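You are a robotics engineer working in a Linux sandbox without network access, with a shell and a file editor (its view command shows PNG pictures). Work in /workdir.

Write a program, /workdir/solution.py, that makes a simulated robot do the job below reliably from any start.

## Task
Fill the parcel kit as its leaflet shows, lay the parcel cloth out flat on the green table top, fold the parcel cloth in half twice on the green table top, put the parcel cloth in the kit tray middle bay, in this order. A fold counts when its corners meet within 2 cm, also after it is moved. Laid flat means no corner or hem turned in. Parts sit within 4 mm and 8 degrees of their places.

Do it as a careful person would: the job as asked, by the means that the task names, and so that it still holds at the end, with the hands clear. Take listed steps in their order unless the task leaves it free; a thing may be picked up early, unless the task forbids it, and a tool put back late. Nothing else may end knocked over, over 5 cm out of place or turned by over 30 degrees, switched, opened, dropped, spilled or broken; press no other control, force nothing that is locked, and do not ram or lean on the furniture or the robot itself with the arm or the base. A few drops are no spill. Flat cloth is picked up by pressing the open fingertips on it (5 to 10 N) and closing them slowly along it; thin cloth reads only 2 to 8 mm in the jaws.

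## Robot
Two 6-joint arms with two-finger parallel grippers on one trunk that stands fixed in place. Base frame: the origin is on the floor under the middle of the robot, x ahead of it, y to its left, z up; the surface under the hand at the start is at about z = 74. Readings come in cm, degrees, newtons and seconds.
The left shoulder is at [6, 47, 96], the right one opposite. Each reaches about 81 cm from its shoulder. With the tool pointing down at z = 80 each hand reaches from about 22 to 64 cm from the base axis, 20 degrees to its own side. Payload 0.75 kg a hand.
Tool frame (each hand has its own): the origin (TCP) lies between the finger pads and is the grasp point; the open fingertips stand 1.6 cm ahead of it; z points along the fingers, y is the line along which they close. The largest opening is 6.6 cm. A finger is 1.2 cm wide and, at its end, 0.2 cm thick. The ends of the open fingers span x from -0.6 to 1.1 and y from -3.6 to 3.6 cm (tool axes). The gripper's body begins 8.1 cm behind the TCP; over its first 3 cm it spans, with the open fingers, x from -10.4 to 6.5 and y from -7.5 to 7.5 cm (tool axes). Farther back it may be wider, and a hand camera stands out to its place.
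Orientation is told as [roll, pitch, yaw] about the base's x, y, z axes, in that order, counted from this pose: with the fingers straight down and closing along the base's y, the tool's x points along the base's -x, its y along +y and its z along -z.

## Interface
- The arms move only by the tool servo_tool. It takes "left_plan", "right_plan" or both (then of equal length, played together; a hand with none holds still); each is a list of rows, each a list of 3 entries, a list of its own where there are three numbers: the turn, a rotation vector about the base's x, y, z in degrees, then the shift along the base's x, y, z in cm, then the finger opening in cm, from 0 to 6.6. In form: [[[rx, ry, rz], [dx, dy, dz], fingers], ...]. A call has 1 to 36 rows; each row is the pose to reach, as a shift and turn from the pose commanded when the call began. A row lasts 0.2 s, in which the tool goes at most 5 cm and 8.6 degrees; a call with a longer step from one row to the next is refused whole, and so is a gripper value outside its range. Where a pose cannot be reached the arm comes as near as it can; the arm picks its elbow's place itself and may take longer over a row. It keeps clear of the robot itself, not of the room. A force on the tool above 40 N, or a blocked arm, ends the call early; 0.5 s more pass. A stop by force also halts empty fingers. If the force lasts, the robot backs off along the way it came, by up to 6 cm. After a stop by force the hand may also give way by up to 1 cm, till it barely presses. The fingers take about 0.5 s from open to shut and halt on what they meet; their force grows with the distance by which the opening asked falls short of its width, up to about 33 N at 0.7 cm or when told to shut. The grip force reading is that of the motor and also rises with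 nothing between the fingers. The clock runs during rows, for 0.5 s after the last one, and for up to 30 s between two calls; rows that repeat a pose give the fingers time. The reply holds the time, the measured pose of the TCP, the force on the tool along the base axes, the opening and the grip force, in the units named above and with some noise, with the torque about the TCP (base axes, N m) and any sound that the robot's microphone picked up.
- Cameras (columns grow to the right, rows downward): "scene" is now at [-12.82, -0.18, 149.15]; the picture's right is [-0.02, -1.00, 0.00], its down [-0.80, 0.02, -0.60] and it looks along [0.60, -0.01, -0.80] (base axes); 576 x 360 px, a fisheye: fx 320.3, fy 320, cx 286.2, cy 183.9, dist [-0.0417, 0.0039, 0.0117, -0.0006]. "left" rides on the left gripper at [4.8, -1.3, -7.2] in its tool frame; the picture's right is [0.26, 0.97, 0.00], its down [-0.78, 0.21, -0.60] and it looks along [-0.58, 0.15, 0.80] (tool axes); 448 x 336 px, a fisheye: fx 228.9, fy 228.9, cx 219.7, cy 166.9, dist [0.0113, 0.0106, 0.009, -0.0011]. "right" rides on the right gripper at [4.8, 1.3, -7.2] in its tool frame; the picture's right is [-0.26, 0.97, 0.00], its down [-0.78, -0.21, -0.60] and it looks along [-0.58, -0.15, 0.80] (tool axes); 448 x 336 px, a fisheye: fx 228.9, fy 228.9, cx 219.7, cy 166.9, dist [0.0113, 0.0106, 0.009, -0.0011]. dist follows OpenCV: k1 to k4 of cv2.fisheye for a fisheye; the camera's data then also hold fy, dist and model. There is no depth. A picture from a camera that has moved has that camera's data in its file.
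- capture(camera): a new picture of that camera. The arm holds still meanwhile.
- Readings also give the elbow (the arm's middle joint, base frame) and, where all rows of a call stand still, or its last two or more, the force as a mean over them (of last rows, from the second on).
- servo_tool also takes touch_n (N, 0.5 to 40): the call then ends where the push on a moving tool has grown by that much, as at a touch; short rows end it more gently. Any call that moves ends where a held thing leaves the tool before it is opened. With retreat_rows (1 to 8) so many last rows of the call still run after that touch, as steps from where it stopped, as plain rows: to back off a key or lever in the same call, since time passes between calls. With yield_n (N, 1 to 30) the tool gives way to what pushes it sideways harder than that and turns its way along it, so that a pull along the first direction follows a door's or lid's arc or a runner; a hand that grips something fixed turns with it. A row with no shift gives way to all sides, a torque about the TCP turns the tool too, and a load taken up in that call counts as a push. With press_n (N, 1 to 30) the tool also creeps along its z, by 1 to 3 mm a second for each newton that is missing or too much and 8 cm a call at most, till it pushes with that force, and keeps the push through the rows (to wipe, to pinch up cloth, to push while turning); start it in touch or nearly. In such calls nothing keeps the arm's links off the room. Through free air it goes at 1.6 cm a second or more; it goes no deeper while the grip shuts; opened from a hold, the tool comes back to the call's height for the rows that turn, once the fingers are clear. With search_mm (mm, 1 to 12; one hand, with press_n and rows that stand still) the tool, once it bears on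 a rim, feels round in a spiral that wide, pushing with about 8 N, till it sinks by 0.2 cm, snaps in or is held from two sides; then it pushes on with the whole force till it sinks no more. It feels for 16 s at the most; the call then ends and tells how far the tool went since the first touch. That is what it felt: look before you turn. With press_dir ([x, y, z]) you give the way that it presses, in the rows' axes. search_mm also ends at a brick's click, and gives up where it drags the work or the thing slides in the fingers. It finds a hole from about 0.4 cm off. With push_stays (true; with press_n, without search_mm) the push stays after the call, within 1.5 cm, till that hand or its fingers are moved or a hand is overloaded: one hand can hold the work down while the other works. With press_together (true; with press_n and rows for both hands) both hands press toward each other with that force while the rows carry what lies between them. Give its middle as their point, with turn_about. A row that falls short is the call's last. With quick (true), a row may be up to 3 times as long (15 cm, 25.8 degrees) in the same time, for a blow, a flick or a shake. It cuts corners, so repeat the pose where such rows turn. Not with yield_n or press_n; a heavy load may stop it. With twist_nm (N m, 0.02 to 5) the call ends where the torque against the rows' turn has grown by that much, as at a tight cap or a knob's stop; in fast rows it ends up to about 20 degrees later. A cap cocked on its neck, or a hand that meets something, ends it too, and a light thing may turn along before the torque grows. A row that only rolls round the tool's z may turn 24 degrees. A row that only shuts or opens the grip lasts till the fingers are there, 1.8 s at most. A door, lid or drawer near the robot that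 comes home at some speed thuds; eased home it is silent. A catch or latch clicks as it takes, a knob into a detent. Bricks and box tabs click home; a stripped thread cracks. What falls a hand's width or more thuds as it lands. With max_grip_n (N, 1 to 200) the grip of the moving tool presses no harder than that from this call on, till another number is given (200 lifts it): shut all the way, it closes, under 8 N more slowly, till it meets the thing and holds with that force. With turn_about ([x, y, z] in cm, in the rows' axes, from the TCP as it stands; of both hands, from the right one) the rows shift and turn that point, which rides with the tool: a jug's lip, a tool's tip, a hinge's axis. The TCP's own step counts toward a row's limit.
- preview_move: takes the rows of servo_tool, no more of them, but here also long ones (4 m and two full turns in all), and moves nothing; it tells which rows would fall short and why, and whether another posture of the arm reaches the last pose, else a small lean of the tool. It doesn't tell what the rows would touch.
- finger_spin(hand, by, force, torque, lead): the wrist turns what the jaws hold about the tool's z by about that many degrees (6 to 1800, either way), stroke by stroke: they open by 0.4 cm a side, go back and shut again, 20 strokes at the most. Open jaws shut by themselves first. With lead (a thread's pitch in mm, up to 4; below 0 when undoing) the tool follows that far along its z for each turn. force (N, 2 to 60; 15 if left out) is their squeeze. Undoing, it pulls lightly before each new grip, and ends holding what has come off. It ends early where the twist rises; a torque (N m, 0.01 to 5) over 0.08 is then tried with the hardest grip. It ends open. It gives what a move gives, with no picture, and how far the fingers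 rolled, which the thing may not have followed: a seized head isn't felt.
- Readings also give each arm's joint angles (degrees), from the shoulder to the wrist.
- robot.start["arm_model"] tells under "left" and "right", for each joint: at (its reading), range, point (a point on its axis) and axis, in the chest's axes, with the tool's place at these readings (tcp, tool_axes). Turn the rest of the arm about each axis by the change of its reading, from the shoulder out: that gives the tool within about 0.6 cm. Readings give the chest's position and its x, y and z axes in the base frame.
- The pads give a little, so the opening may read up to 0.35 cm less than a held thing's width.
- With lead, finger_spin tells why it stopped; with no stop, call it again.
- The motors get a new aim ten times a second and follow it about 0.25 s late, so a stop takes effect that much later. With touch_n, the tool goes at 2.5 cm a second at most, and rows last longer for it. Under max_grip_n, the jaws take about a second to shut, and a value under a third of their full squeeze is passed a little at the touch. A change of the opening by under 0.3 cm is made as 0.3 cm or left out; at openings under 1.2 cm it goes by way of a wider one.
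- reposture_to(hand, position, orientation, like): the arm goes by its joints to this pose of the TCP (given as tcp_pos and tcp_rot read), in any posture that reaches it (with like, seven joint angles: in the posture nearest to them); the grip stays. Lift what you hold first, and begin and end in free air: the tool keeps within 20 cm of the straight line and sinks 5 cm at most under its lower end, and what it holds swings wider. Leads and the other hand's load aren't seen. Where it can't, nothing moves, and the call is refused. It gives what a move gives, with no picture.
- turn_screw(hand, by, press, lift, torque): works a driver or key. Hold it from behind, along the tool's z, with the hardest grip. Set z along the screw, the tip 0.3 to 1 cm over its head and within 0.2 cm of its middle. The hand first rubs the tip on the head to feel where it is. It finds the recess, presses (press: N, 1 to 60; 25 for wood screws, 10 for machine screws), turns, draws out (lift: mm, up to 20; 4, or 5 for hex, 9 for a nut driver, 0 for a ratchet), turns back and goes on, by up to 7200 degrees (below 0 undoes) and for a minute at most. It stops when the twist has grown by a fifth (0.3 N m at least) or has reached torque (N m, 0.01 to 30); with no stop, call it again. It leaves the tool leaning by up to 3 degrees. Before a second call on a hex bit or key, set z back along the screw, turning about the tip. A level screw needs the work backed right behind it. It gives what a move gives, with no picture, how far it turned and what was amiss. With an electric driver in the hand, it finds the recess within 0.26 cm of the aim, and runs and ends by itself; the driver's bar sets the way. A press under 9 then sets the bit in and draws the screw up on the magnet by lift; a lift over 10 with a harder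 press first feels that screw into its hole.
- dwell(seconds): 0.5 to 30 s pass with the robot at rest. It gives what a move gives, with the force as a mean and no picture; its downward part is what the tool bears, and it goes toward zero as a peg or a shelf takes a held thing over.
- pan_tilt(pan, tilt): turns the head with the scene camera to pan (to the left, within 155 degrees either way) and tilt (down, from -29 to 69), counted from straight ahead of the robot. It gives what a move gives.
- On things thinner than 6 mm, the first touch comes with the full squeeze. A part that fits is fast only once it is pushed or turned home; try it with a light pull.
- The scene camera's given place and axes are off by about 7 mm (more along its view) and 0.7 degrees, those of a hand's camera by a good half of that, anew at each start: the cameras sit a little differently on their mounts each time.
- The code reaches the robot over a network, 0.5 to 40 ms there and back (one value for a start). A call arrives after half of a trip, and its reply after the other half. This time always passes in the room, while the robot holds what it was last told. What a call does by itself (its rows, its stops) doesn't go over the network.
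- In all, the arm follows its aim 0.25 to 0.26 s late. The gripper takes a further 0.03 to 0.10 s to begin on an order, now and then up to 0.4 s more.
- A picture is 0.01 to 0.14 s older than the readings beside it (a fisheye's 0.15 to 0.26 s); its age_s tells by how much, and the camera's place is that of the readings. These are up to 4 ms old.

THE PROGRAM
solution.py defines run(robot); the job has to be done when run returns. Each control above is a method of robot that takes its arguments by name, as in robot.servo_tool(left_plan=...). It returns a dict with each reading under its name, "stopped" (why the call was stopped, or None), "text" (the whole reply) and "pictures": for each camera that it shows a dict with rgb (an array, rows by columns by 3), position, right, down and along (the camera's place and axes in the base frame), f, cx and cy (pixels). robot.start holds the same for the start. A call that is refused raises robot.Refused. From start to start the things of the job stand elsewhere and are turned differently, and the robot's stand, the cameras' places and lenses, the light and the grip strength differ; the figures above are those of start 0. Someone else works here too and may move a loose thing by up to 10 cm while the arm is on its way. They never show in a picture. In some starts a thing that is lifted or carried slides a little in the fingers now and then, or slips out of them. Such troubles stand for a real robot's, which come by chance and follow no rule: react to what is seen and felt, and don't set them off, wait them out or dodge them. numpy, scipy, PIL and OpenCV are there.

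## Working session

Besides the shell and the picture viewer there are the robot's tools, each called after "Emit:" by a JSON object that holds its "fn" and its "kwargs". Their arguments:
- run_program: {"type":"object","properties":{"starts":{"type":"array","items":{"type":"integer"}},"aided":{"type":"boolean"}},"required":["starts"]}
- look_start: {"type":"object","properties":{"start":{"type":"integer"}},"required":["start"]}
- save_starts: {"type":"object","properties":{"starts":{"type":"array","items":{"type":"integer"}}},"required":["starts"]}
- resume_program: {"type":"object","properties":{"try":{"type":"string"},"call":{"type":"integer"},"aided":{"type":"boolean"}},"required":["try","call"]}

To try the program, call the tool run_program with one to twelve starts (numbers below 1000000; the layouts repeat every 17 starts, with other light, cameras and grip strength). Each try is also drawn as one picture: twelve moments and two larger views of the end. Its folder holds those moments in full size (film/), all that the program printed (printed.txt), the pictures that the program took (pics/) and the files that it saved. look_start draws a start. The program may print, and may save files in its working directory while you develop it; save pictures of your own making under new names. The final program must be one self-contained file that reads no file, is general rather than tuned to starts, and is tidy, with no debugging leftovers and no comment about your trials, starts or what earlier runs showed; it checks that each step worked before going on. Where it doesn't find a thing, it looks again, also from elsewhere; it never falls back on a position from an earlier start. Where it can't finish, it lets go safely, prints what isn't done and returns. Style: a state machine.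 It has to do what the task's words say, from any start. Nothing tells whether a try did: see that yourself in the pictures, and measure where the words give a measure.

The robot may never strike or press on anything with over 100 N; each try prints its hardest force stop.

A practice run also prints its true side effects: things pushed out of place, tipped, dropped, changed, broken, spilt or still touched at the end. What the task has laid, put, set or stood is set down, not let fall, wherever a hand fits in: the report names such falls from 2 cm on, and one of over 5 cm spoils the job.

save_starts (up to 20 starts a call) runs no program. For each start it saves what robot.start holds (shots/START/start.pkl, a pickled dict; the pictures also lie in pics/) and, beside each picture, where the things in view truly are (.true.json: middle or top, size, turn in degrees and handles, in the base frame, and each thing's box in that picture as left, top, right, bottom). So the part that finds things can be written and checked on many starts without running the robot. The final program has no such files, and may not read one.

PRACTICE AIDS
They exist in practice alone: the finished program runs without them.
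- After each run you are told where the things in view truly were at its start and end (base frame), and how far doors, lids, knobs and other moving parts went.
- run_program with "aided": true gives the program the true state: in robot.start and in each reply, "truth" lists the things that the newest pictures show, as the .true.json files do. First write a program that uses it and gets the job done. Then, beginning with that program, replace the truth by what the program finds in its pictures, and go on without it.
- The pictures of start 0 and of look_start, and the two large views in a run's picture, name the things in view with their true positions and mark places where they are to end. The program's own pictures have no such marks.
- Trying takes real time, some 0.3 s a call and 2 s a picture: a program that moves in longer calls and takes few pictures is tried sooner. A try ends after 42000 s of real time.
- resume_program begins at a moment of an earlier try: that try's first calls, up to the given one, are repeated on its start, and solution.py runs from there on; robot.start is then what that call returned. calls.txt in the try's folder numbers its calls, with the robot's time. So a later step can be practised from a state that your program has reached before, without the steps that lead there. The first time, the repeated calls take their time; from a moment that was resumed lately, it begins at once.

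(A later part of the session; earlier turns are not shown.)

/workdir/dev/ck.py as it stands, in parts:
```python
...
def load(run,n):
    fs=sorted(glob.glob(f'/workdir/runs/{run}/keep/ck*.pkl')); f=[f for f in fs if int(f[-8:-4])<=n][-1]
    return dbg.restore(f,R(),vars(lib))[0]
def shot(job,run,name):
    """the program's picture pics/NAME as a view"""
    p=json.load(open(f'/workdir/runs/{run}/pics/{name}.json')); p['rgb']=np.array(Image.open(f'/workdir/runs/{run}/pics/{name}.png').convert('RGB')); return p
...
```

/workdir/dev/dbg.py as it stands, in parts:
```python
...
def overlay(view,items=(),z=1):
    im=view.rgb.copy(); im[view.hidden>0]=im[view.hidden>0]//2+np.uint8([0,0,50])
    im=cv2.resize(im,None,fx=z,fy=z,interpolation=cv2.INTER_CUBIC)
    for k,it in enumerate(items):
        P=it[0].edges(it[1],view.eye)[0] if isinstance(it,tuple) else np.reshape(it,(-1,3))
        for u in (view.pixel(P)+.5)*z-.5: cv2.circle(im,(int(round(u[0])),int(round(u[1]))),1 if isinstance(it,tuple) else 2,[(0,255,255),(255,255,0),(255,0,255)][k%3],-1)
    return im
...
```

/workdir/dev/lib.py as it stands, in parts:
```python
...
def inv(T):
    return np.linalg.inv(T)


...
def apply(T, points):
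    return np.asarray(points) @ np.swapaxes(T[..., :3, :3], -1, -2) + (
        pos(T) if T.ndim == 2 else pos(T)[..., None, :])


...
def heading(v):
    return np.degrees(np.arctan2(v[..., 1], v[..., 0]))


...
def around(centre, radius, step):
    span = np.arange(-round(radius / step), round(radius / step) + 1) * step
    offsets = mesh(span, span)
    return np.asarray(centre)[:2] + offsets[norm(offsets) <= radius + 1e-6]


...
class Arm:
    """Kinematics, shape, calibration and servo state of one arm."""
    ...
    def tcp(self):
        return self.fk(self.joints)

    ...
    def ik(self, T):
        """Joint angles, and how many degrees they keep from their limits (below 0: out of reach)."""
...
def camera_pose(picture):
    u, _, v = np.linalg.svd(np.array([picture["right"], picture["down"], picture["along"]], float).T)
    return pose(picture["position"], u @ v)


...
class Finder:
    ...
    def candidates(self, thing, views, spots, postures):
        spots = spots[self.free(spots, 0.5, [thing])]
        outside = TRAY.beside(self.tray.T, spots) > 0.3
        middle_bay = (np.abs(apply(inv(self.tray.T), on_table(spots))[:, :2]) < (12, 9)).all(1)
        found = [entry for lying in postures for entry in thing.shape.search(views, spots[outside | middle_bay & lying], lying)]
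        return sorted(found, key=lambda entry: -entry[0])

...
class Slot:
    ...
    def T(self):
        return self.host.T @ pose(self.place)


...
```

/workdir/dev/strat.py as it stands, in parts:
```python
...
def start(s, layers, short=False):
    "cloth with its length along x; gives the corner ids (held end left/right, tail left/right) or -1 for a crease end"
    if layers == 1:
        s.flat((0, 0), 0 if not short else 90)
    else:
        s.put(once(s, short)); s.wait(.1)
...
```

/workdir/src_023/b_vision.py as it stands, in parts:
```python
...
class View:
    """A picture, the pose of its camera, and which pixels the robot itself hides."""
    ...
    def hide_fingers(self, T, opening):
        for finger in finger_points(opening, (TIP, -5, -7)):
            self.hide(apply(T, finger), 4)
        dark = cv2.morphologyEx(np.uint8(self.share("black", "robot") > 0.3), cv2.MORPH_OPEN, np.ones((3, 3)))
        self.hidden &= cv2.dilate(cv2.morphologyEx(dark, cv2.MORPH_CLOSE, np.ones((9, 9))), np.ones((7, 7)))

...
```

View /workdir/pics/a.png

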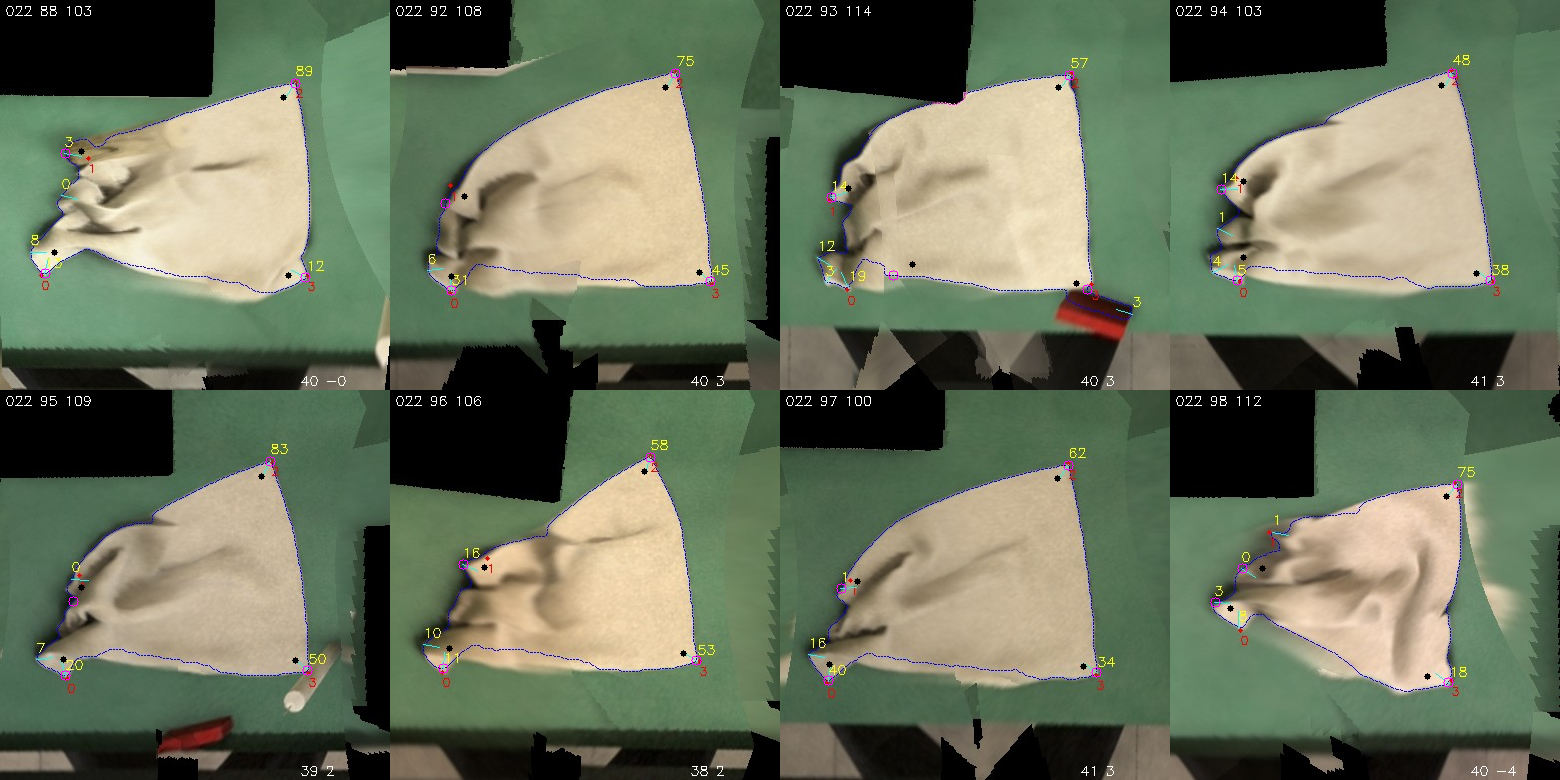

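```bash
cd /workdir; sed -n 150,256p src/e_find.py; grep -n "track(" src/*.py; grep -n "track" runs/021_start79/log.txt | cut -c1-200 | tail -12
```

```text
            rig.park(rig.other(arm))
            for side in (-20, 20):
                facing = heading(pos(thing.T) - arm.shoulder) + side
                poses = (rig.viewpoint(arm, pos(thing.T), distance, facing + np.array([0, -10, 10]), (pitch,))
                         for distance in range(28, 65, 4) for pitch in (-20, -32, -44))
                sight({arm: next((T for T in poses if T is not None), None)})
        log('calibration', calibration.errors[:24].reshape(2, 12), calibration.errors[24:], calibration.misfit.round(1))  # DBG
        log('marks', *[t.T for t in marks])  # DBG
        for arm in rig.arms:
            misfits = [m for m, s in zip(calibration.misfit, calibration.sightings) if s[0].arm is arm]
            if len(misfits) < 6 or np.percentile(misfits, 80) > 8:
                raise Retry(f"the {arm.name} camera's sightings do not agree")
        calibration.forget()
        self.find_top(views)
        return views

    # ------------------------------------------------------------ the small parts

    def free(self, spots, gap, ignore=()):
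        points = on_table(spots, 1.0)
        free = ((spots > self.low) & (spots < self.high)).all(1)
        for thing in self.loose([self.black, self.pink] + self.parts) + [self.leaflet]:
            if thing.T is not None and thing not in ignore:
                free &= thing.distance(points) > gap
        return free

    def vacant(self, outlines, thing):
        """Which of these outlines lie on the table, clear of everything but the thing itself."""
        others = [t for t in self.rig.things if t.T is not None and t is not thing]
        room = np.min([t.distance(on_table(outlines, 1.0)) for t in others] + [TRAY.beside(self.tray.T, outlines)], 0)
        return ((room > 1.5) & (outlines[..., 0] > self.front)).all(-1)

    def candidates(self, thing, views, spots, postures):
        spots = spots[self.free(spots, 0.5, [thing])]
        outside = TRAY.beside(self.tray.T, spots) > 0.3
        middle_bay = (np.abs(apply(inv(self.tray.T), on_table(spots))[:, :2]) < (12, 9)).all(1)
        found = [entry for lying in postures for entry in thing.shape.search(views, spots[outside | middle_bay & lying], lying)]
        return sorted(found, key=lambda entry: -entry[0])

    def refine(self, thing, views, T):
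        """Fits a part that rests on the table or in the tray."""
        shape = thing.shape
        if shape.sides == 4 and T[2, 2] > 0.9 and thing.T is not None and thing.standing:
            T = pose(pos(T), thing.T[:3, :3])
        if TRAY.beside(self.tray.T, apply(T, shape.length / 2 * Z)) < 0:
            T = shifted(T, 0.4 * Z)
        spin = 5 if T[2, 2] < 0.9 or shape.sides == 4 else 0.01
        middle = apply(T, shape.length / 2 * Z)
        depth = unit((middle - views[-1].eye) * (1, 1, 0))
        fits = [Fit(views, shape, shifted(T, by * depth), (0.01, 0.01, spin, 0.3, 0.3, 0.01), (6, 4, 2), pose(middle))
                for by in ((0, -0.7, 0.7) if len(views) == 1 else (0,))]
        thing.T = max(fits, key=lambda fit: fit.count + 3 * (fit is fits[0])).T

    def survey(self, views, postures, least):
        """Seeks the parts whose places are not known; tells whether all are known now."""
        spots = mesh(*(np.arange(a, b, 0.45) for a, b in zip(self.low, self.high)))
        missing = [t for t in self.loose(self.parts) if t.T is None]
        found = []
        for thing in {t.shape: t for t in missing}.values():
            found += [(score, T, thing.shape) for score, T in
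                      self.candidates(thing, views, spots, postures or (thing.shape is WAX,))]
        log('survey', [(s.name, round(float(score), 2), pos(T)[:2].round(1).tolist()) for score, T, s in found])  # DBG
        self.hint = None
        for score, T, shape in sorted(found, key=lambda entry: -entry[0]):
            thing = next((t for t in missing if t.shape is shape and t.T is None), None)
            middle = apply(T, shape.length / 2 * Z)[:2]
            if thing and self.free(middle[None], 0.5 if score > 0.42 else 2.0)[0]:
                if score > least:
                    self.refine(thing, [view for view in views if view.arm] or views, T)
                elif score > 0.25 and self.hint is None:
                    self.hint = middle
        return all(t.T is not None for t in missing)

    def look_around(self, views, postures=None, near=None):
        """Looks from more and more places until every loose part is found."""
        rig = self.rig
        lookouts = ([near[:2]] if near is not None else []) + list(self.LOOKOUTS)
        for k in range(len(lookouts) + 2):
            if self.survey(views, postures, 0.42 if k < 3 else 0.32):
                return True
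            spot = self.hint if self.hint is not None and k in (0, 2) or not lookouts else lookouts.pop(0)
            if spot is None:
                break
            arm = min(rig.arms, key=lambda a: norm(a.shoulder[:2] - spot))
            goal = rig.viewpoint(arm, on_table(spot), 30)
            if goal is not None:
                rig.park(rig.other(arm))
                rig.go(arm, goal)
                views = views[-19:] + [rig.picture(arm)]
        return self.survey(views, (False, True), 0.36)

    def track(self, thing, views, fit=True):
        """Finds a loose part again, near its last place or some way off; tells whether it did."""
        shape, lying = thing.shape, not thing.standing
        here = shape.rate(views, thing.T[None])[0]
        found = self.candidates(thing, views, around(thing.middle, 1.2, 0.2), (lying,)) if fit else []
        if not fit and here > 0.3:
            return True
        if not found or found[0][0] < 0.5:
            wide = self.candidates(thing, views, around(thing.middle, 13, 0.35), (False, True))
            found = [entry for entry in wide if entry[0] > max(0.5, here + 0.3)] or found
        log('track', shape.name, here, [(round(float(s), 2), pos(T)[:2].round(1).tolist(), T[2, 2].round()) for s, T in found])  # DBG
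        if not found or found[0][0] < 0.25:
            return False
        self.refine(thing, views, found[0][1])
        return True

src/e_find.py:241:    def track(self, thing, views, fit=True):
src/e_find.py:263:                    self.track(thing, [view], fit=False)
src/f_kit.py:240:        if not (finder.track(thing, [view]) if isinstance(thing.shape, Part) else finder.find_block(thing, view)):
196:[171 364] track gum bottle 0.48 ((0.57 (23.80 -13.60) 1.00))
201:[173 365] track gum bottle 0.53 ((0.61 (24.10 -13.70) 1.00))
211:[182 387] track gum bottle 0.47 ((0.56 (23.80 -13.60) 1.00))
213:[183 387] track gum bottle 0.46 ((0.57 (24.00 -13.70) 1.00))
223:[192 409] track gum bottle 0.49 ((0.58 (23.80 -13.50) 1.00))
225:[193 409] track gum bottle 0.47 ((0.58 (24.00 -13.70) 1.00))
235:[202 431] track gum bottle 0.49 ((0.58 (21.80 -12.30) 1.00))
240:[204 433] track gum bottle 0.16 ((0.62 (21.60 -11.80) 1.00))
242:[205 433] track gum bottle 0.52 ((0.62 (22.30 -12.20) 1.00))
244:[206 433] track gum bottle 0.53 ((0.61 (22.70 -12.50) 1.00))
254:[215 456] track gum bottle 0.47 ((0.58 (23.80 -13.60) 1.00))
256:[216 456] track gum bottle 0.47 ((0.56 (23.90 -13.60) 1.00))
```

```bash
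cd /workdir; cat dev/ck.py; ls runs/021_start79/pics | sed -n '1,200p' | tr '\n' ' ' | cut -c1-1800; echo; ls runs/021_start79/keep | tr '\n' ' '; sed -n 186,216p runs/021_start79/log.txt | cut -c1-190; sed -n 222,275p src/f_kit.py; python3 -c "
import json;d=json.load(open('runs/021_start79/pics/172_right.json'));print(d)"
```

```text
# load a checkpoint offline: job=load('009_start15',36)
import sys,pickle,json,glob,time; sys.path.insert(0,'/workdir/dev')
import dbg; dbg.QUIET[0]=True
import lib; from lib import *
from PIL import Image
from cam import mont
class R:
    class Refused(Exception): pass
def load(run,n):
    fs=sorted(glob.glob(f'/workdir/runs/{run}/keep/ck*.pkl')); f=[f for f in fs if int(f[-8:-4])<=n][-1]
    return dbg.restore(f,R(),vars(lib))[0]
def shot(job,run,name):
    """the program's picture pics/NAME as a view"""
    p=json.load(open(f'/workdir/runs/{run}/pics/{name}.json')); p['rgb']=np.array(Image.open(f'/workdir/runs/{run}/pics/{name}.png').convert('RGB')); return p
def view_at(run,n,width=6.6,job=None):
    d=f'/workdir/runs/{run}'; caps=[int(l.split()[0]) for l in open(d+'/calls.txt') if ' capture' in l]
    pics=[f.split('/')[-1][:-4] for f in sorted(glob.glob(d+'/pics/*.png')) if '/000_' not in f]
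    job=job or load(run,n-1); name=pics[caps.index(n)]; p=shot(job,run,name)
    if 'scene' in name: return job,View(p,job.rig.calibration.scene if job.rig.calibration else camera_pose(p),job.rig.reference)
    a=getattr(job.rig,name[4:]); m0=job.rig.calibration.mounts[job.rig.arms.index(a)]
    st=pickle.load(open(f'/workdir/shots/{int(run.split("start")[1])}/start.pkl','rb')); a0=Arm(a.name,st)
    off=pos(camera_pose(st['pictures'][a.name]))-pos(a0.fk(a0.q)@m0)
    a.q=a.ik(shifted(camera_pose(p),-off)@inv(m0))[0]
    v=View(p,a.tcp@a.mount,job.rig.reference); v.arm=a; v.hide_fingers(a.tcp,width); return job,v
000_left.json 000_left.png 000_right.json 000_right.png 000_scene.json 000_scene.png 005_scene.json 005_scene.png 008_left.json 008_left.png 009_right.json 009_right.png 011_left.json 011_left.png 012_right.json 012_right.png 015_left.json 015_left.png 016_right.json 016_right.png 019_left.json 019_left.png 020_right.json 020_right.png 022_left.json 022_left.png 023_right.json 023_right.png 026_left.json 026_left.png 027_right.json 027_right.png 030_left.json 030_left.png 031_right.json 031_right.png 035_right.json 035_right.png 038_right.json 038_right.png 043_left.json 043_left.png 045_left.json 045_left.png 048_left.json 048_left.png 053_left.json 053_left.png 056_left.json 056_left.png 060_right.json 060_right.png 068_right.json 068_right.png 072_right.json 072_right.png 078_right.json 078_right.png 080_right.json 080_right.png 087_right.json 087_right.png 093_right.json 093_right.png 097_left.json 097_left.png 102_left.json 102_left.png 104_left.json 104_left.png 108_right.json 108_right.png 115_right.json 115_right.png 119_right.json 119_right.png 127_right.json 127_right.png 133_right.json 133_right.png 136_right.json 136_right.png 140_right.json 140_right.png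 142_right.json 142_right.png 153_right.json 153_right.png 157_left.json 157_left.png 161_left.json 161_left.png 163_left.json 163_left.png 172_right.json 172_right.png 176_right.json 176_right.png 178_right.json 178_right.png 191_right.json 191_right.png 193_right.json 193_right.png 198_right.json 198_right.png 202_scene.json 202_scene.png 204_right.json 204_right.png 206_right.json 206_right.png 214_scene.json 214_scene.png 216_right.json 216_right.png 217_right.json 217_right.png 225_scene.json 225_scene.png 227_right.json 227_right.png 228_right.json 228_right.png 236_scene.json 236_scene.png 238_right.j

ck0000.pkl ck0003.pkl ck0035.pkl ck0041.pkl ck0051.pkl ck0073.pkl ck0080.pkl ck0090.pkl ck0107.pkl ck0113.pkl ck0125.pkl ck0132.pkl ck0138.pkl ck0145.pkl ck0159.pkl ck0165.pkl ck0166.pkl ck0169.pkl ck0171.pkl ck0177.pkl ck0180.pkl ck0187.pkl ck0190.pkl ck0197.pkl ck0200.pkl ck0202.pkl ck0210.pkl ck0213.pkl ck0220.pkl inspect0041.pkl inspect0043.pkl inspect0052.pkl inspect0055.pkl inspect0060.pkl inspect0062.pkl inspect0067.pkl inspect0080.pkl inspect0082.pkl inspect0091.pkl inspect0094.pkl inspect0101.pkl inspect0113.pkl inspect0115.pkl inspect0132.pkl inspect0134.pkl inspect0145.pkl inspect0147.pkl inspect0165.pkl [165 348] did take min 21.17
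[165 348] STATE seat CHECKPOINT 165 24.03 -12.17 348.10
[166 351] stopped stopped in row 6 (right hand): the held thing left the tool; the commanded pose is now the measured one
[166 351] RETRY a move was stopped: stopped in row 6 (right hand): the held thing left the tool; the commanded pose is now the measured one
[166 351] STATE recover CHECKPOINT 166 24.02 -15.80 351.20
[169 357] slab kit tray 71 0.25 P(32.94 -42.56 76.96|x -0.2|z 0.000 -0.002 1.000)
[169 357] survey ((gum bottle 0.71 (23.40 -13.50)) (gum bottle 0.70 (26.50 -15.10)) (gum bottle 0.56 (21.80 -11.80)) (gum bottle 0.47 (43.40 9.70)) (gum bottle 0.43 (21.20 -12.10)) (gum bott
[169 357] did recover min 21.64
[169 357] STATE take CHECKPOINT 169 24.02 -59.21 357.10
[169 357] plan gum bottle P(22.83 -12.99 74.00|x 0.0|z -0.000 -0.000 1.000) 0.35 right (P(23.03 -12.99 79.50|x -180.0|z 0.000 0.000 -1.000) seat)
[171 364] track gum bottle 0.48 ((0.57 (23.80 -13.60) 1.00))
[171 364] spot gum bottle P(24.31 -13.71 74.00|x 0.0|z -0.000 -0.000 1.000) [ 1.48 -0.72  0.  ] mine-true [ 0.81 -0.91  2.35] true [23.5, -12.8, 75.6] yaw -124.0 tilt 90
[171 364] did take min 21.92
[171 364] STATE take CHECKPOINT 171 24.01 -12.13 363.50
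[171 364] plan gum bottle P(24.31 -13.71 74.00|x 0.0|z -0.000 -0.000 1.000) 0.02 right (P(24.51 -13.71 79.50|x -180.0|z 0.000 0.000 -1.000) seat)
[173 365] track gum bottle 0.53 ((0.61 (24.10 -13.70) 1.00))
[173 365] spot gum bottle P(24.33 -13.69 74.00|x -0.0|z -0.000 -0.000 1.000) [ 0.02  0.02 -0.  ] mine-true [ 0.83 -0.89  2.35] true [23.5, -12.8, 75.6] yaw -124.0 tilt 90
[175 371] grip gum bottle 0.00 3.20 [0.9 2.3 1.5]
[177 375] RETRY the fingers shut to 0.0 cm, not on the gum bottle
[177 375] STATE recover CHECKPOINT 177 24.00 -13.26 374.70
[180 381] slab kit tray 66 0.23 P(32.98 -42.58 76.91|x -0.2|z 0.000 -0.002 1.000)
[180 381] survey ((gum bottle 0.71 (23.40 -13.50)) (gum bottle 0.70 (26.50 -15.10)) (gum bottle 0.56 (21.80 -11.80)) (gum bottle 0.47 (43.00 11.50)) (gum bottle 0.43 (22.90 -13.50)) (gum bot
[180 381] did recover min 22.72
[180 381] STATE take CHECKPOINT 180 24.00 -59.18 380.80
[180 381] plan gum bottle P(22.85 -13.00 74.00|x 0.0|z -0.000 -0.000 1.000) 0.35 right (P(23.05 -13.00 79.50|x -180.0|z 0.000 0.000 -1.000) seat)
[182 387] track gum bottle 0.47 ((0.56 (23.80 -13.60) 1.00))
[182 387] spot gum bottle P(23.99 -13.47 74.00|x -0.0|z -0.000 -0.000 1.000) [ 1.14 -0.46  0.  ] mine-true [ 0.49 -0.67  2.35] true [23.5, -12.8, 75.6] yaw -124.0 tilt 90
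[183 387] track gum bottle 0.46 ((0.57 (24.00 -13.70) 1.00))
[183 387] spot gum bottle P(24.24 -13.67 74.00|x 0.0|z -0.000 -0.000 1.000) [ 0.25 -0.2  -0.  ] mine-true [ 0.74 -0.87  2.35] true [23.5, -12.8, 75.6] yaw -124.0 tilt 90
[185 394] grip gum bottle 0.00 3.20 [0.6 1.5 1.7]
[187 397] RETRY the fingers shut to 0.0 cm, not on the gum bottle
                yield thing
        yield from sorted((t for t in loose if t not in wanted), key=lambda t: t.distance(wanted[0].middle))[:3]

    def choose(self):
        """The thing to take next, and its plan."""
        for thing in self.options():
            plan = self.plan(thing)
            log('plan', thing.shape.name, thing.T, plan[0], plan[1] and plan[1].name, plan[2:])  # DBG
            if plan[1]:
                return thing, plan
        raise Retry(f"no hand can get at the {self.slot.shape.name}")

    # ------------------------------------------------------------ taking

    def spot(self, arm, thing):
        """Measures with this hand's camera where a thing on the table is now."""
        finder, view = self.finder, self.rig.picture(arm)
        before = thing.T  # DBG
        if not (finder.track(thing, [view]) if isinstance(thing.shape, Part) else finder.find_block(thing, view)):
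            snap('lost', view, [(thing.shape, before)])  # DBG
            finder.lose(thing)
            raise Retry(f"the {thing.shape.name} is not where it was")
        log('spot', thing.shape.name, thing.T, pos(thing.T) - pos(before), dbg.truth(thing)); snap('spot', view, [(thing.shape, thing.T)])  # DBG
        finder.refresh(view)

    def take(self):
        """Picks up the next thing; tells what is to be done with it."""
        rig = self.rig
        thing, (_, arm, grasp, errand) = self.choose()
        shape = thing.shape
        rig.park(rig.other(arm))
        arm.grip = wide(shape)
        rig.go(arm, backed(grasp, 7))
        for _ in range(3):
            before = thing.T
            self.spot(arm, thing)
            change = carried(shape, before, thing.T)
            if change is None:
                return "take"
            grasp = change @ grasp
            if norm(apply(change, thing.middle) - thing.middle) < 0.6:
                break
        if not np.isfinite(self.rig.effort(arm, grasp[None], backed(grasp, 4)[None], wide(shape), [thing])[0]):
            return "take"
        rig.slide(arm, backed(grasp, 4), grasp, step=2.0)
        self.grip(arm, thing)
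        rig.slide(arm, shifted(arm.tcp, 5 * Z), step=2.0)
        self.inspect(arm)
        return errand

    def grip(self, arm, thing):
        self.rig.fingers({arm: 0}, thing.shape.squeeze)
        log('grip', thing.shape.name, arm.width, thing.shape.width, arm.force)  # DBG
        if not holds(arm, thing.shape):
{'position': [29.48, 0.67, 93.8], 'right': [-0.9474, 0.3107, -0.0768], 'down': [0.2001, 0.7623, 0.6154], 'along': [0.2497, 0.5677, -0.7845], 'f': 228.9, 'cx': 219.7, 'cy': 166.9, 'fy': 228.9, 'dist': [0.0113, 0.0106, 0.009, -0.0011], 'model': 'fisheye', 'age_s': 0.186}
```

```bash
cd /workdir/dev; cat > t58.py <<'EOF'
from ck import *
run='021_start79'
job=load(run,171); f=job.finder
th=[t for t in f.parts if t.shape.name=='gum bottle' and not t.placed][0]
ims=[]
for name in ('204_right','206_right','216_right','217_right','227_right'):
    p=shot(job,run,name); a=job.rig.right; m0=job.rig.calibration.mounts[1]
    st=pickle.load(open('/workdir/shots/11/start.pkl','rb')); a0=Arm('right',st)
    a.q=a.ik(camera_pose(p)@inv(m0))[0]
    v=View(p,a.tcp@a.mount,job.rig.reference); v.arm=a; v.hide_fingers(a.tcp,5)
    t=time.time()
    for lying in (False,True):
        fd=f.candidates(th,[v],around(th.middle,2.5,0.25),(lying,)); print(name,lying,[(round(float(s),2),apply(T,th.shape.length/2*Z).round(1).tolist(),heading(T[:3,2]).round()) for s,T in fd],time.time()-t)
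    ims.append(dbg.overlay(v,[(th.shape,fd[0][1])],1))
Image.fromarray(np.hstack(ims[:3])).save('/workdir/pics/a.png')
EOF
python3 t58.py; sed -n '/^class Part/,/^class /p' ../src/b_vision.py | head -130
```

```text
204_right False [] 0.008190631866455078
204_right True [] 0.012037992477416992
class Part:
    """A slim part along z, its origin in its foot, made of convex pieces.

    A piece is (materials, [(z, radius), ...]); grip is the height at which it is held;
    akin are the materials that it resembles in some light, and label those that its first piece may show.
    """

    squeeze, give = 14, 0.6

    def __init__(self, name, pieces, grip, sides=24, reversible=False, akin=(), label=()):
        self.name, self.pieces, self.grip, self.sides, self.reversible = name, pieces, grip, sides, reversible
        self.akin, self.label = akin, label
        self.profile = np.array([level for _, levels in pieces for level in levels])
        self.length, self.radius = self.profile.max(0)
        self.materials = tuple({m for materials, _ in pieces for m in materials})
        self.width = 2 * np.interp(grip, *self.profile.T)
        corners = ring(sides) / np.cos(np.pi / sides) ** (sides == 4)
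        self.hulls = [np.vstack([r * corners + z * Z for z, r in levels]) for _, levels in pieces]
        self.skin = np.vstack([self.radius * ring(6) + z * Z for z in np.linspace(0, self.length, 5)])

    def distance(self, points):
        radial = np.abs(points[..., :2]).max(-1) if self.sides == 4 else norm(points[..., :2])
        return box_distance(np.stack([radial, points[..., 2] - self.length / 2], -1), (self.radius, self.length / 2))

    def likeness(self, view):
        return view.share(*self.materials, *self.label) + 0.45 * view.share(*self.akin)

    def edges(self, T, eye):
        """Points on the outline and on square ends as seen from eye, with the directions along and across them."""
        ray = unit(apply(T, self.length / 2 * Z) - eye)
        across = unit(np.cross(ray, X if abs(ray[0]) < 0.8 else Y))
        axes = np.array([across, np.cross(ray, across), ray]).T

        def flat(points):
            local = (points - eye) @ axes
            return local[:, :2] / np.maximum(local[:, 2:], 0.5)

        corners = [apply(T, hull) for hull in self.hulls]
        corners = [c[cv2.convexHull(np.float32(1000 * flat(c)), returnPoints=False).ravel()] for c in corners]
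        points, along, outward = [], [], []
        for own in corners:
            sides = np.roll(own, -1, 0) - own
            counts = np.maximum(norm(np.cross(sides, unit(own - eye))) / 0.22, 1).astype(int)
            index = np.repeat(np.arange(len(own)), counts)
            share = (np.arange(len(index)) - (np.cumsum(counts) - counts)[index] + 0.5) / counts[index]
            p = own[index] + share[:, None] * sides[index]
            n = unit(np.cross(sides[index], p - eye))
            n *= np.sign(((p - own.mean(0)) * n).sum(1))[:, None]
            free = np.ones(len(p), bool)
            for other in corners:
                if other is not own:
                    polygon = flat(other)
                    side = np.roll(polygon, -1, 0) - polygon
                    offset = flat(p + 0.1 * n)[:, None] - polygon
                    cross = side[:, 0] * offset[..., 1] - side[:, 1] * offset[..., 0]
                    free &= (cross > 0).any(1) & (cross < 0).any(1)
            points.append(p[free])
            along.append(unit(sides[index])[free])
            outward.append(n[free])
        for end, side in itertools.product((0, 1), (X, Y, -X, -Y) * (self.sides == 4)):
            middle = apply(T, self.radius * side + end * self.length * Z)
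            normal, line = T[:3, :3] @ side, T[:3, :3] @ np.cross(Z, side)
            if min(unit(eye - middle) @ normal, unit(eye - middle) @ T[:3, 2] * (2 * end - 1)) > 0.2:
                points.append(middle + np.linspace(-0.8, 0.8, 7)[:, None] * self.radius * line)
                along.append([line] * 7)
                outward.append([normal] * 7)
        return np.vstack(points), np.vstack(along), np.vstack(outward)

    def respond(self, view, T, profile, width):
        """How much each place along each profile looks like this part's outline."""
        own = self.likeness(view)
        inside = (profile(-3, own) + profile(-5, own) + profile(-7, own)) / 3
        outside = (profile(3, own) + profile(5, own) + profile(7, own)) / 3
        near, far = profile(-1) + profile(-2), profile(1) + profile(2)
        step = norm(near - far) / ((near + far).mean(-1) / 2 + 30)
        return np.sqrt(np.clip(inside + 0.05, 0, 0.7) * (1 - 0.8 * outside) * step / 0.03)

    def score(self, view, feet, axes):
        """For many placements: colour evidence for the part (about -1 to 1), and how much of it is in view."""
        rays = unit(feet + axes * self.length / 2 - view.eye)
        side = unit(np.cross(axes, rays) + 1e-4 * X)
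        up = np.cross(rays, side)
        slant = np.abs((axes * rays).sum(-1))[:, None]
        rim = np.maximum(0.35, 2.2 * norm(feet - view.eye)[:, None] / view.lens[0])
        inner, outer = [], []
        for (materials, levels), z in itertools.product(self.pieces, np.linspace(0.04, 0.96, 9) * self.length):
            if levels[0][0] <= z < levels[-1][0]:
                r = np.interp(z, *np.array(levels).T)
                middle = feet + z * axes
                inner += [(materials, middle + s * r * side) for s in (-0.55, 0, 0.55)]
                outer += [middle + s * (self.radius + rim) * side for s in (-1, 1)]
        for z, s in ((0, -1), (self.length, 1)):
            outer += [feet + z * axes + s * (self.radius * slant + rim) * up + k * self.radius * side
                      for k in (-0.6, -0.2, 0.2, 0.6)]
        points, outer = np.array([p for _, p in inner]), np.array(outer)
        pixels, seen, seen_outside, values = view.pixel(points), view.sees(points), view.sees(outer), []
        for label, own in {(): view.share(*self.materials), self.label: self.likeness(view)}.items():
            inside = sample(own, pixels)
            for k, (materials, _) in enumerate(self.pieces if len(self.pieces) > 1 else ()):
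                rows = [m == materials for m, _ in inner]
                inside[rows] = (inside[rows] + sample(view.share(*materials, *label * (k == 0)), pixels[rows])) / 2
            outside = (sample(own, view.pixel(outer)) * seen_outside).sum(0) / np.maximum(seen_outside.sum(0), 1)
            values.append((inside * seen).sum(0) / np.maximum(seen.sum(0), 1) - outside)
        return np.max(values, 0), np.minimum(seen.mean(0), seen_outside.mean(0)) ** 2

    def lying(self, xy, yaw):
        R = turn(2, yaw) @ turn(1, 90)
        return pose(on_table(xy, self.profile[0, 1]) - self.length / 2 * R[..., 2], R)

    def rate(self, views, poses):
        values, weights = np.array([self.score(view, pos(poses), poses[:, :3, 2]) for view in views]).swapaxes(0, 1)
        return (values * weights).sum(0) / (weights.sum(0) + 0.15)

    def search(self, views, spots, lying, count=4):
        """The likeliest (score, pose) on the table at these spots, standing or lying."""
        height = self.radius if lying else 0.55 * self.length
        middles = on_table(spots, height)
        votes = [(sample(view.share(*self.materials, *self.label), view.pixel(middles)) - 0.3) * view.sees(middles)
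                 for view in views]
        spots = spots[np.sum(votes, 0) > 0]
        if not len(spots):
            return []
        if lying:
            spots = spots[::1 + len(spots) // 700]
            yaws = np.arange(0, 180 if self.reversible else 360, 10)
            poses = self.lying(np.repeat(spots, len(yaws), 0), np.tile(yaws, len(spots)))
        else:
            poses = pose(on_table(spots))
        scores = self.rate(views, poses)
        middles = pos(poses) + self.length / 2 * poses[:, :3, 2]Traceback (most recent call last):
  File "/workdir/dev/t58.py", line 14, in <module>
    ims.append(dbg.overlay(v,[(th.shape,fd[0][1])],1))
                                        ~~^^^
IndexError: list index out of range
```

```bash
cd /workdir/dev; sed -i "s/^th=.*/th=min([t for t in f.parts if t.shape.name=='gum bottle' and t.T is not None],key=lambda t:norm(t.middle[:2]-(24,-13)));print(th.T)/" t58.py; sed -i "s/\[(th.shape,fd\[0\]\[1\])\]/[(th.shape,T) for s,T in fd[:1]]/" t58.py; python3 t58.py; cat ../runs/021_start79/pics/204_right.json
```

```text
[[  1.    -0.    -0.    24.31]
 [  0.     1.    -0.   -13.71]
 [  0.     0.     1.    74.  ]
 [  0.     0.     0.     1.  ]]
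204_right False [(0.57, [23.6, -13.7, 78.0], np.float64(0.0))] 0.012240171432495117
204_right True [(0.83, [23.1, -13.0, 75.6], np.float64(140.0)), (0.62, [24.8, -14.5, 75.6], np.float64(-40.0)), (0.24, [26.6, -13.7, 75.6], np.float64(0.0)), (0.23, [24.8, -12.5, 75.6], np.float64(140.0))] 0.24518179893493652
206_right False [(0.6, [24.1, -14.0, 78.0], np.float64(0.0)), (0.27, [22.6, -12.0, 78.0], np.float64(0.0))] 0.014155387878417969
206_right True [(0.8, [23.1, -13.0, 75.6], np.float64(140.0)), (0.61, [24.6, -14.2, 75.6], np.float64(-40.0)), (0.38, [26.1, -15.5, 75.6], np.float64(-40.0)), (0.26, [26.6, -13.7, 75.6], np.float64(30.0))] 0.23496508598327637
216_right False [(0.56, [23.6, -13.7, 78.0], np.float64(0.0))] 0.01020503044128418
216_right True [(0.82, [23.1, -13.0, 75.6], np.float64(140.0)), (0.6, [24.8, -14.5, 75.6], np.float64(-40.0)), (0.23, [26.6, -13.7, 75.6], np.float64(30.0))] 0.21192264556884766
217_right False [(0.57, [23.6, -13.7, 78.0], np.float64(0.0))] 0.010713815689086914
217_right True [(0.82, [23.1, -13.0, 75.6], np.float64(140.0)), (0.61, [24.8, -14.5, 75.6], np.float64(-40.0)), (0.24, [26.6, -13.7, 75.6], np.float64(30.0)), (0.21, [24.8, -12.5, 75.6], np.float64(140.0))] 0.22357678413391113
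227_right False [(0.55, [23.6, -13.7, 78.0], np.float64(0.0))] 0.011038780212402344
227_right True [(0.83, [23.1, -13.0, 75.6], np.float64(140.0)), (0.61, [24.8, -14.5, 75.6], np.float64(-40.0)), (0.24, [26.8, -13.7, 75.6], np.float64(20.0)), (0.22, [24.8, -12.5, 75.6], np.float64(140.0))] 0.2120344638824463
{"position": [18.41, -10.99, 93.2], "right": [0.2689, 0.963, 0.0189], "down": [0.7313, -0.2169, 0.6467], "along": [0.6269, -0.1601, -0.7625], "f": 228.9, "cx": 219.7, "cy": 166.9, "fy": 228.9, "dist": [0.0113, 0.0106, 0.009, -0.0011], "model": "fisheye", "age_s": 0.2}
```

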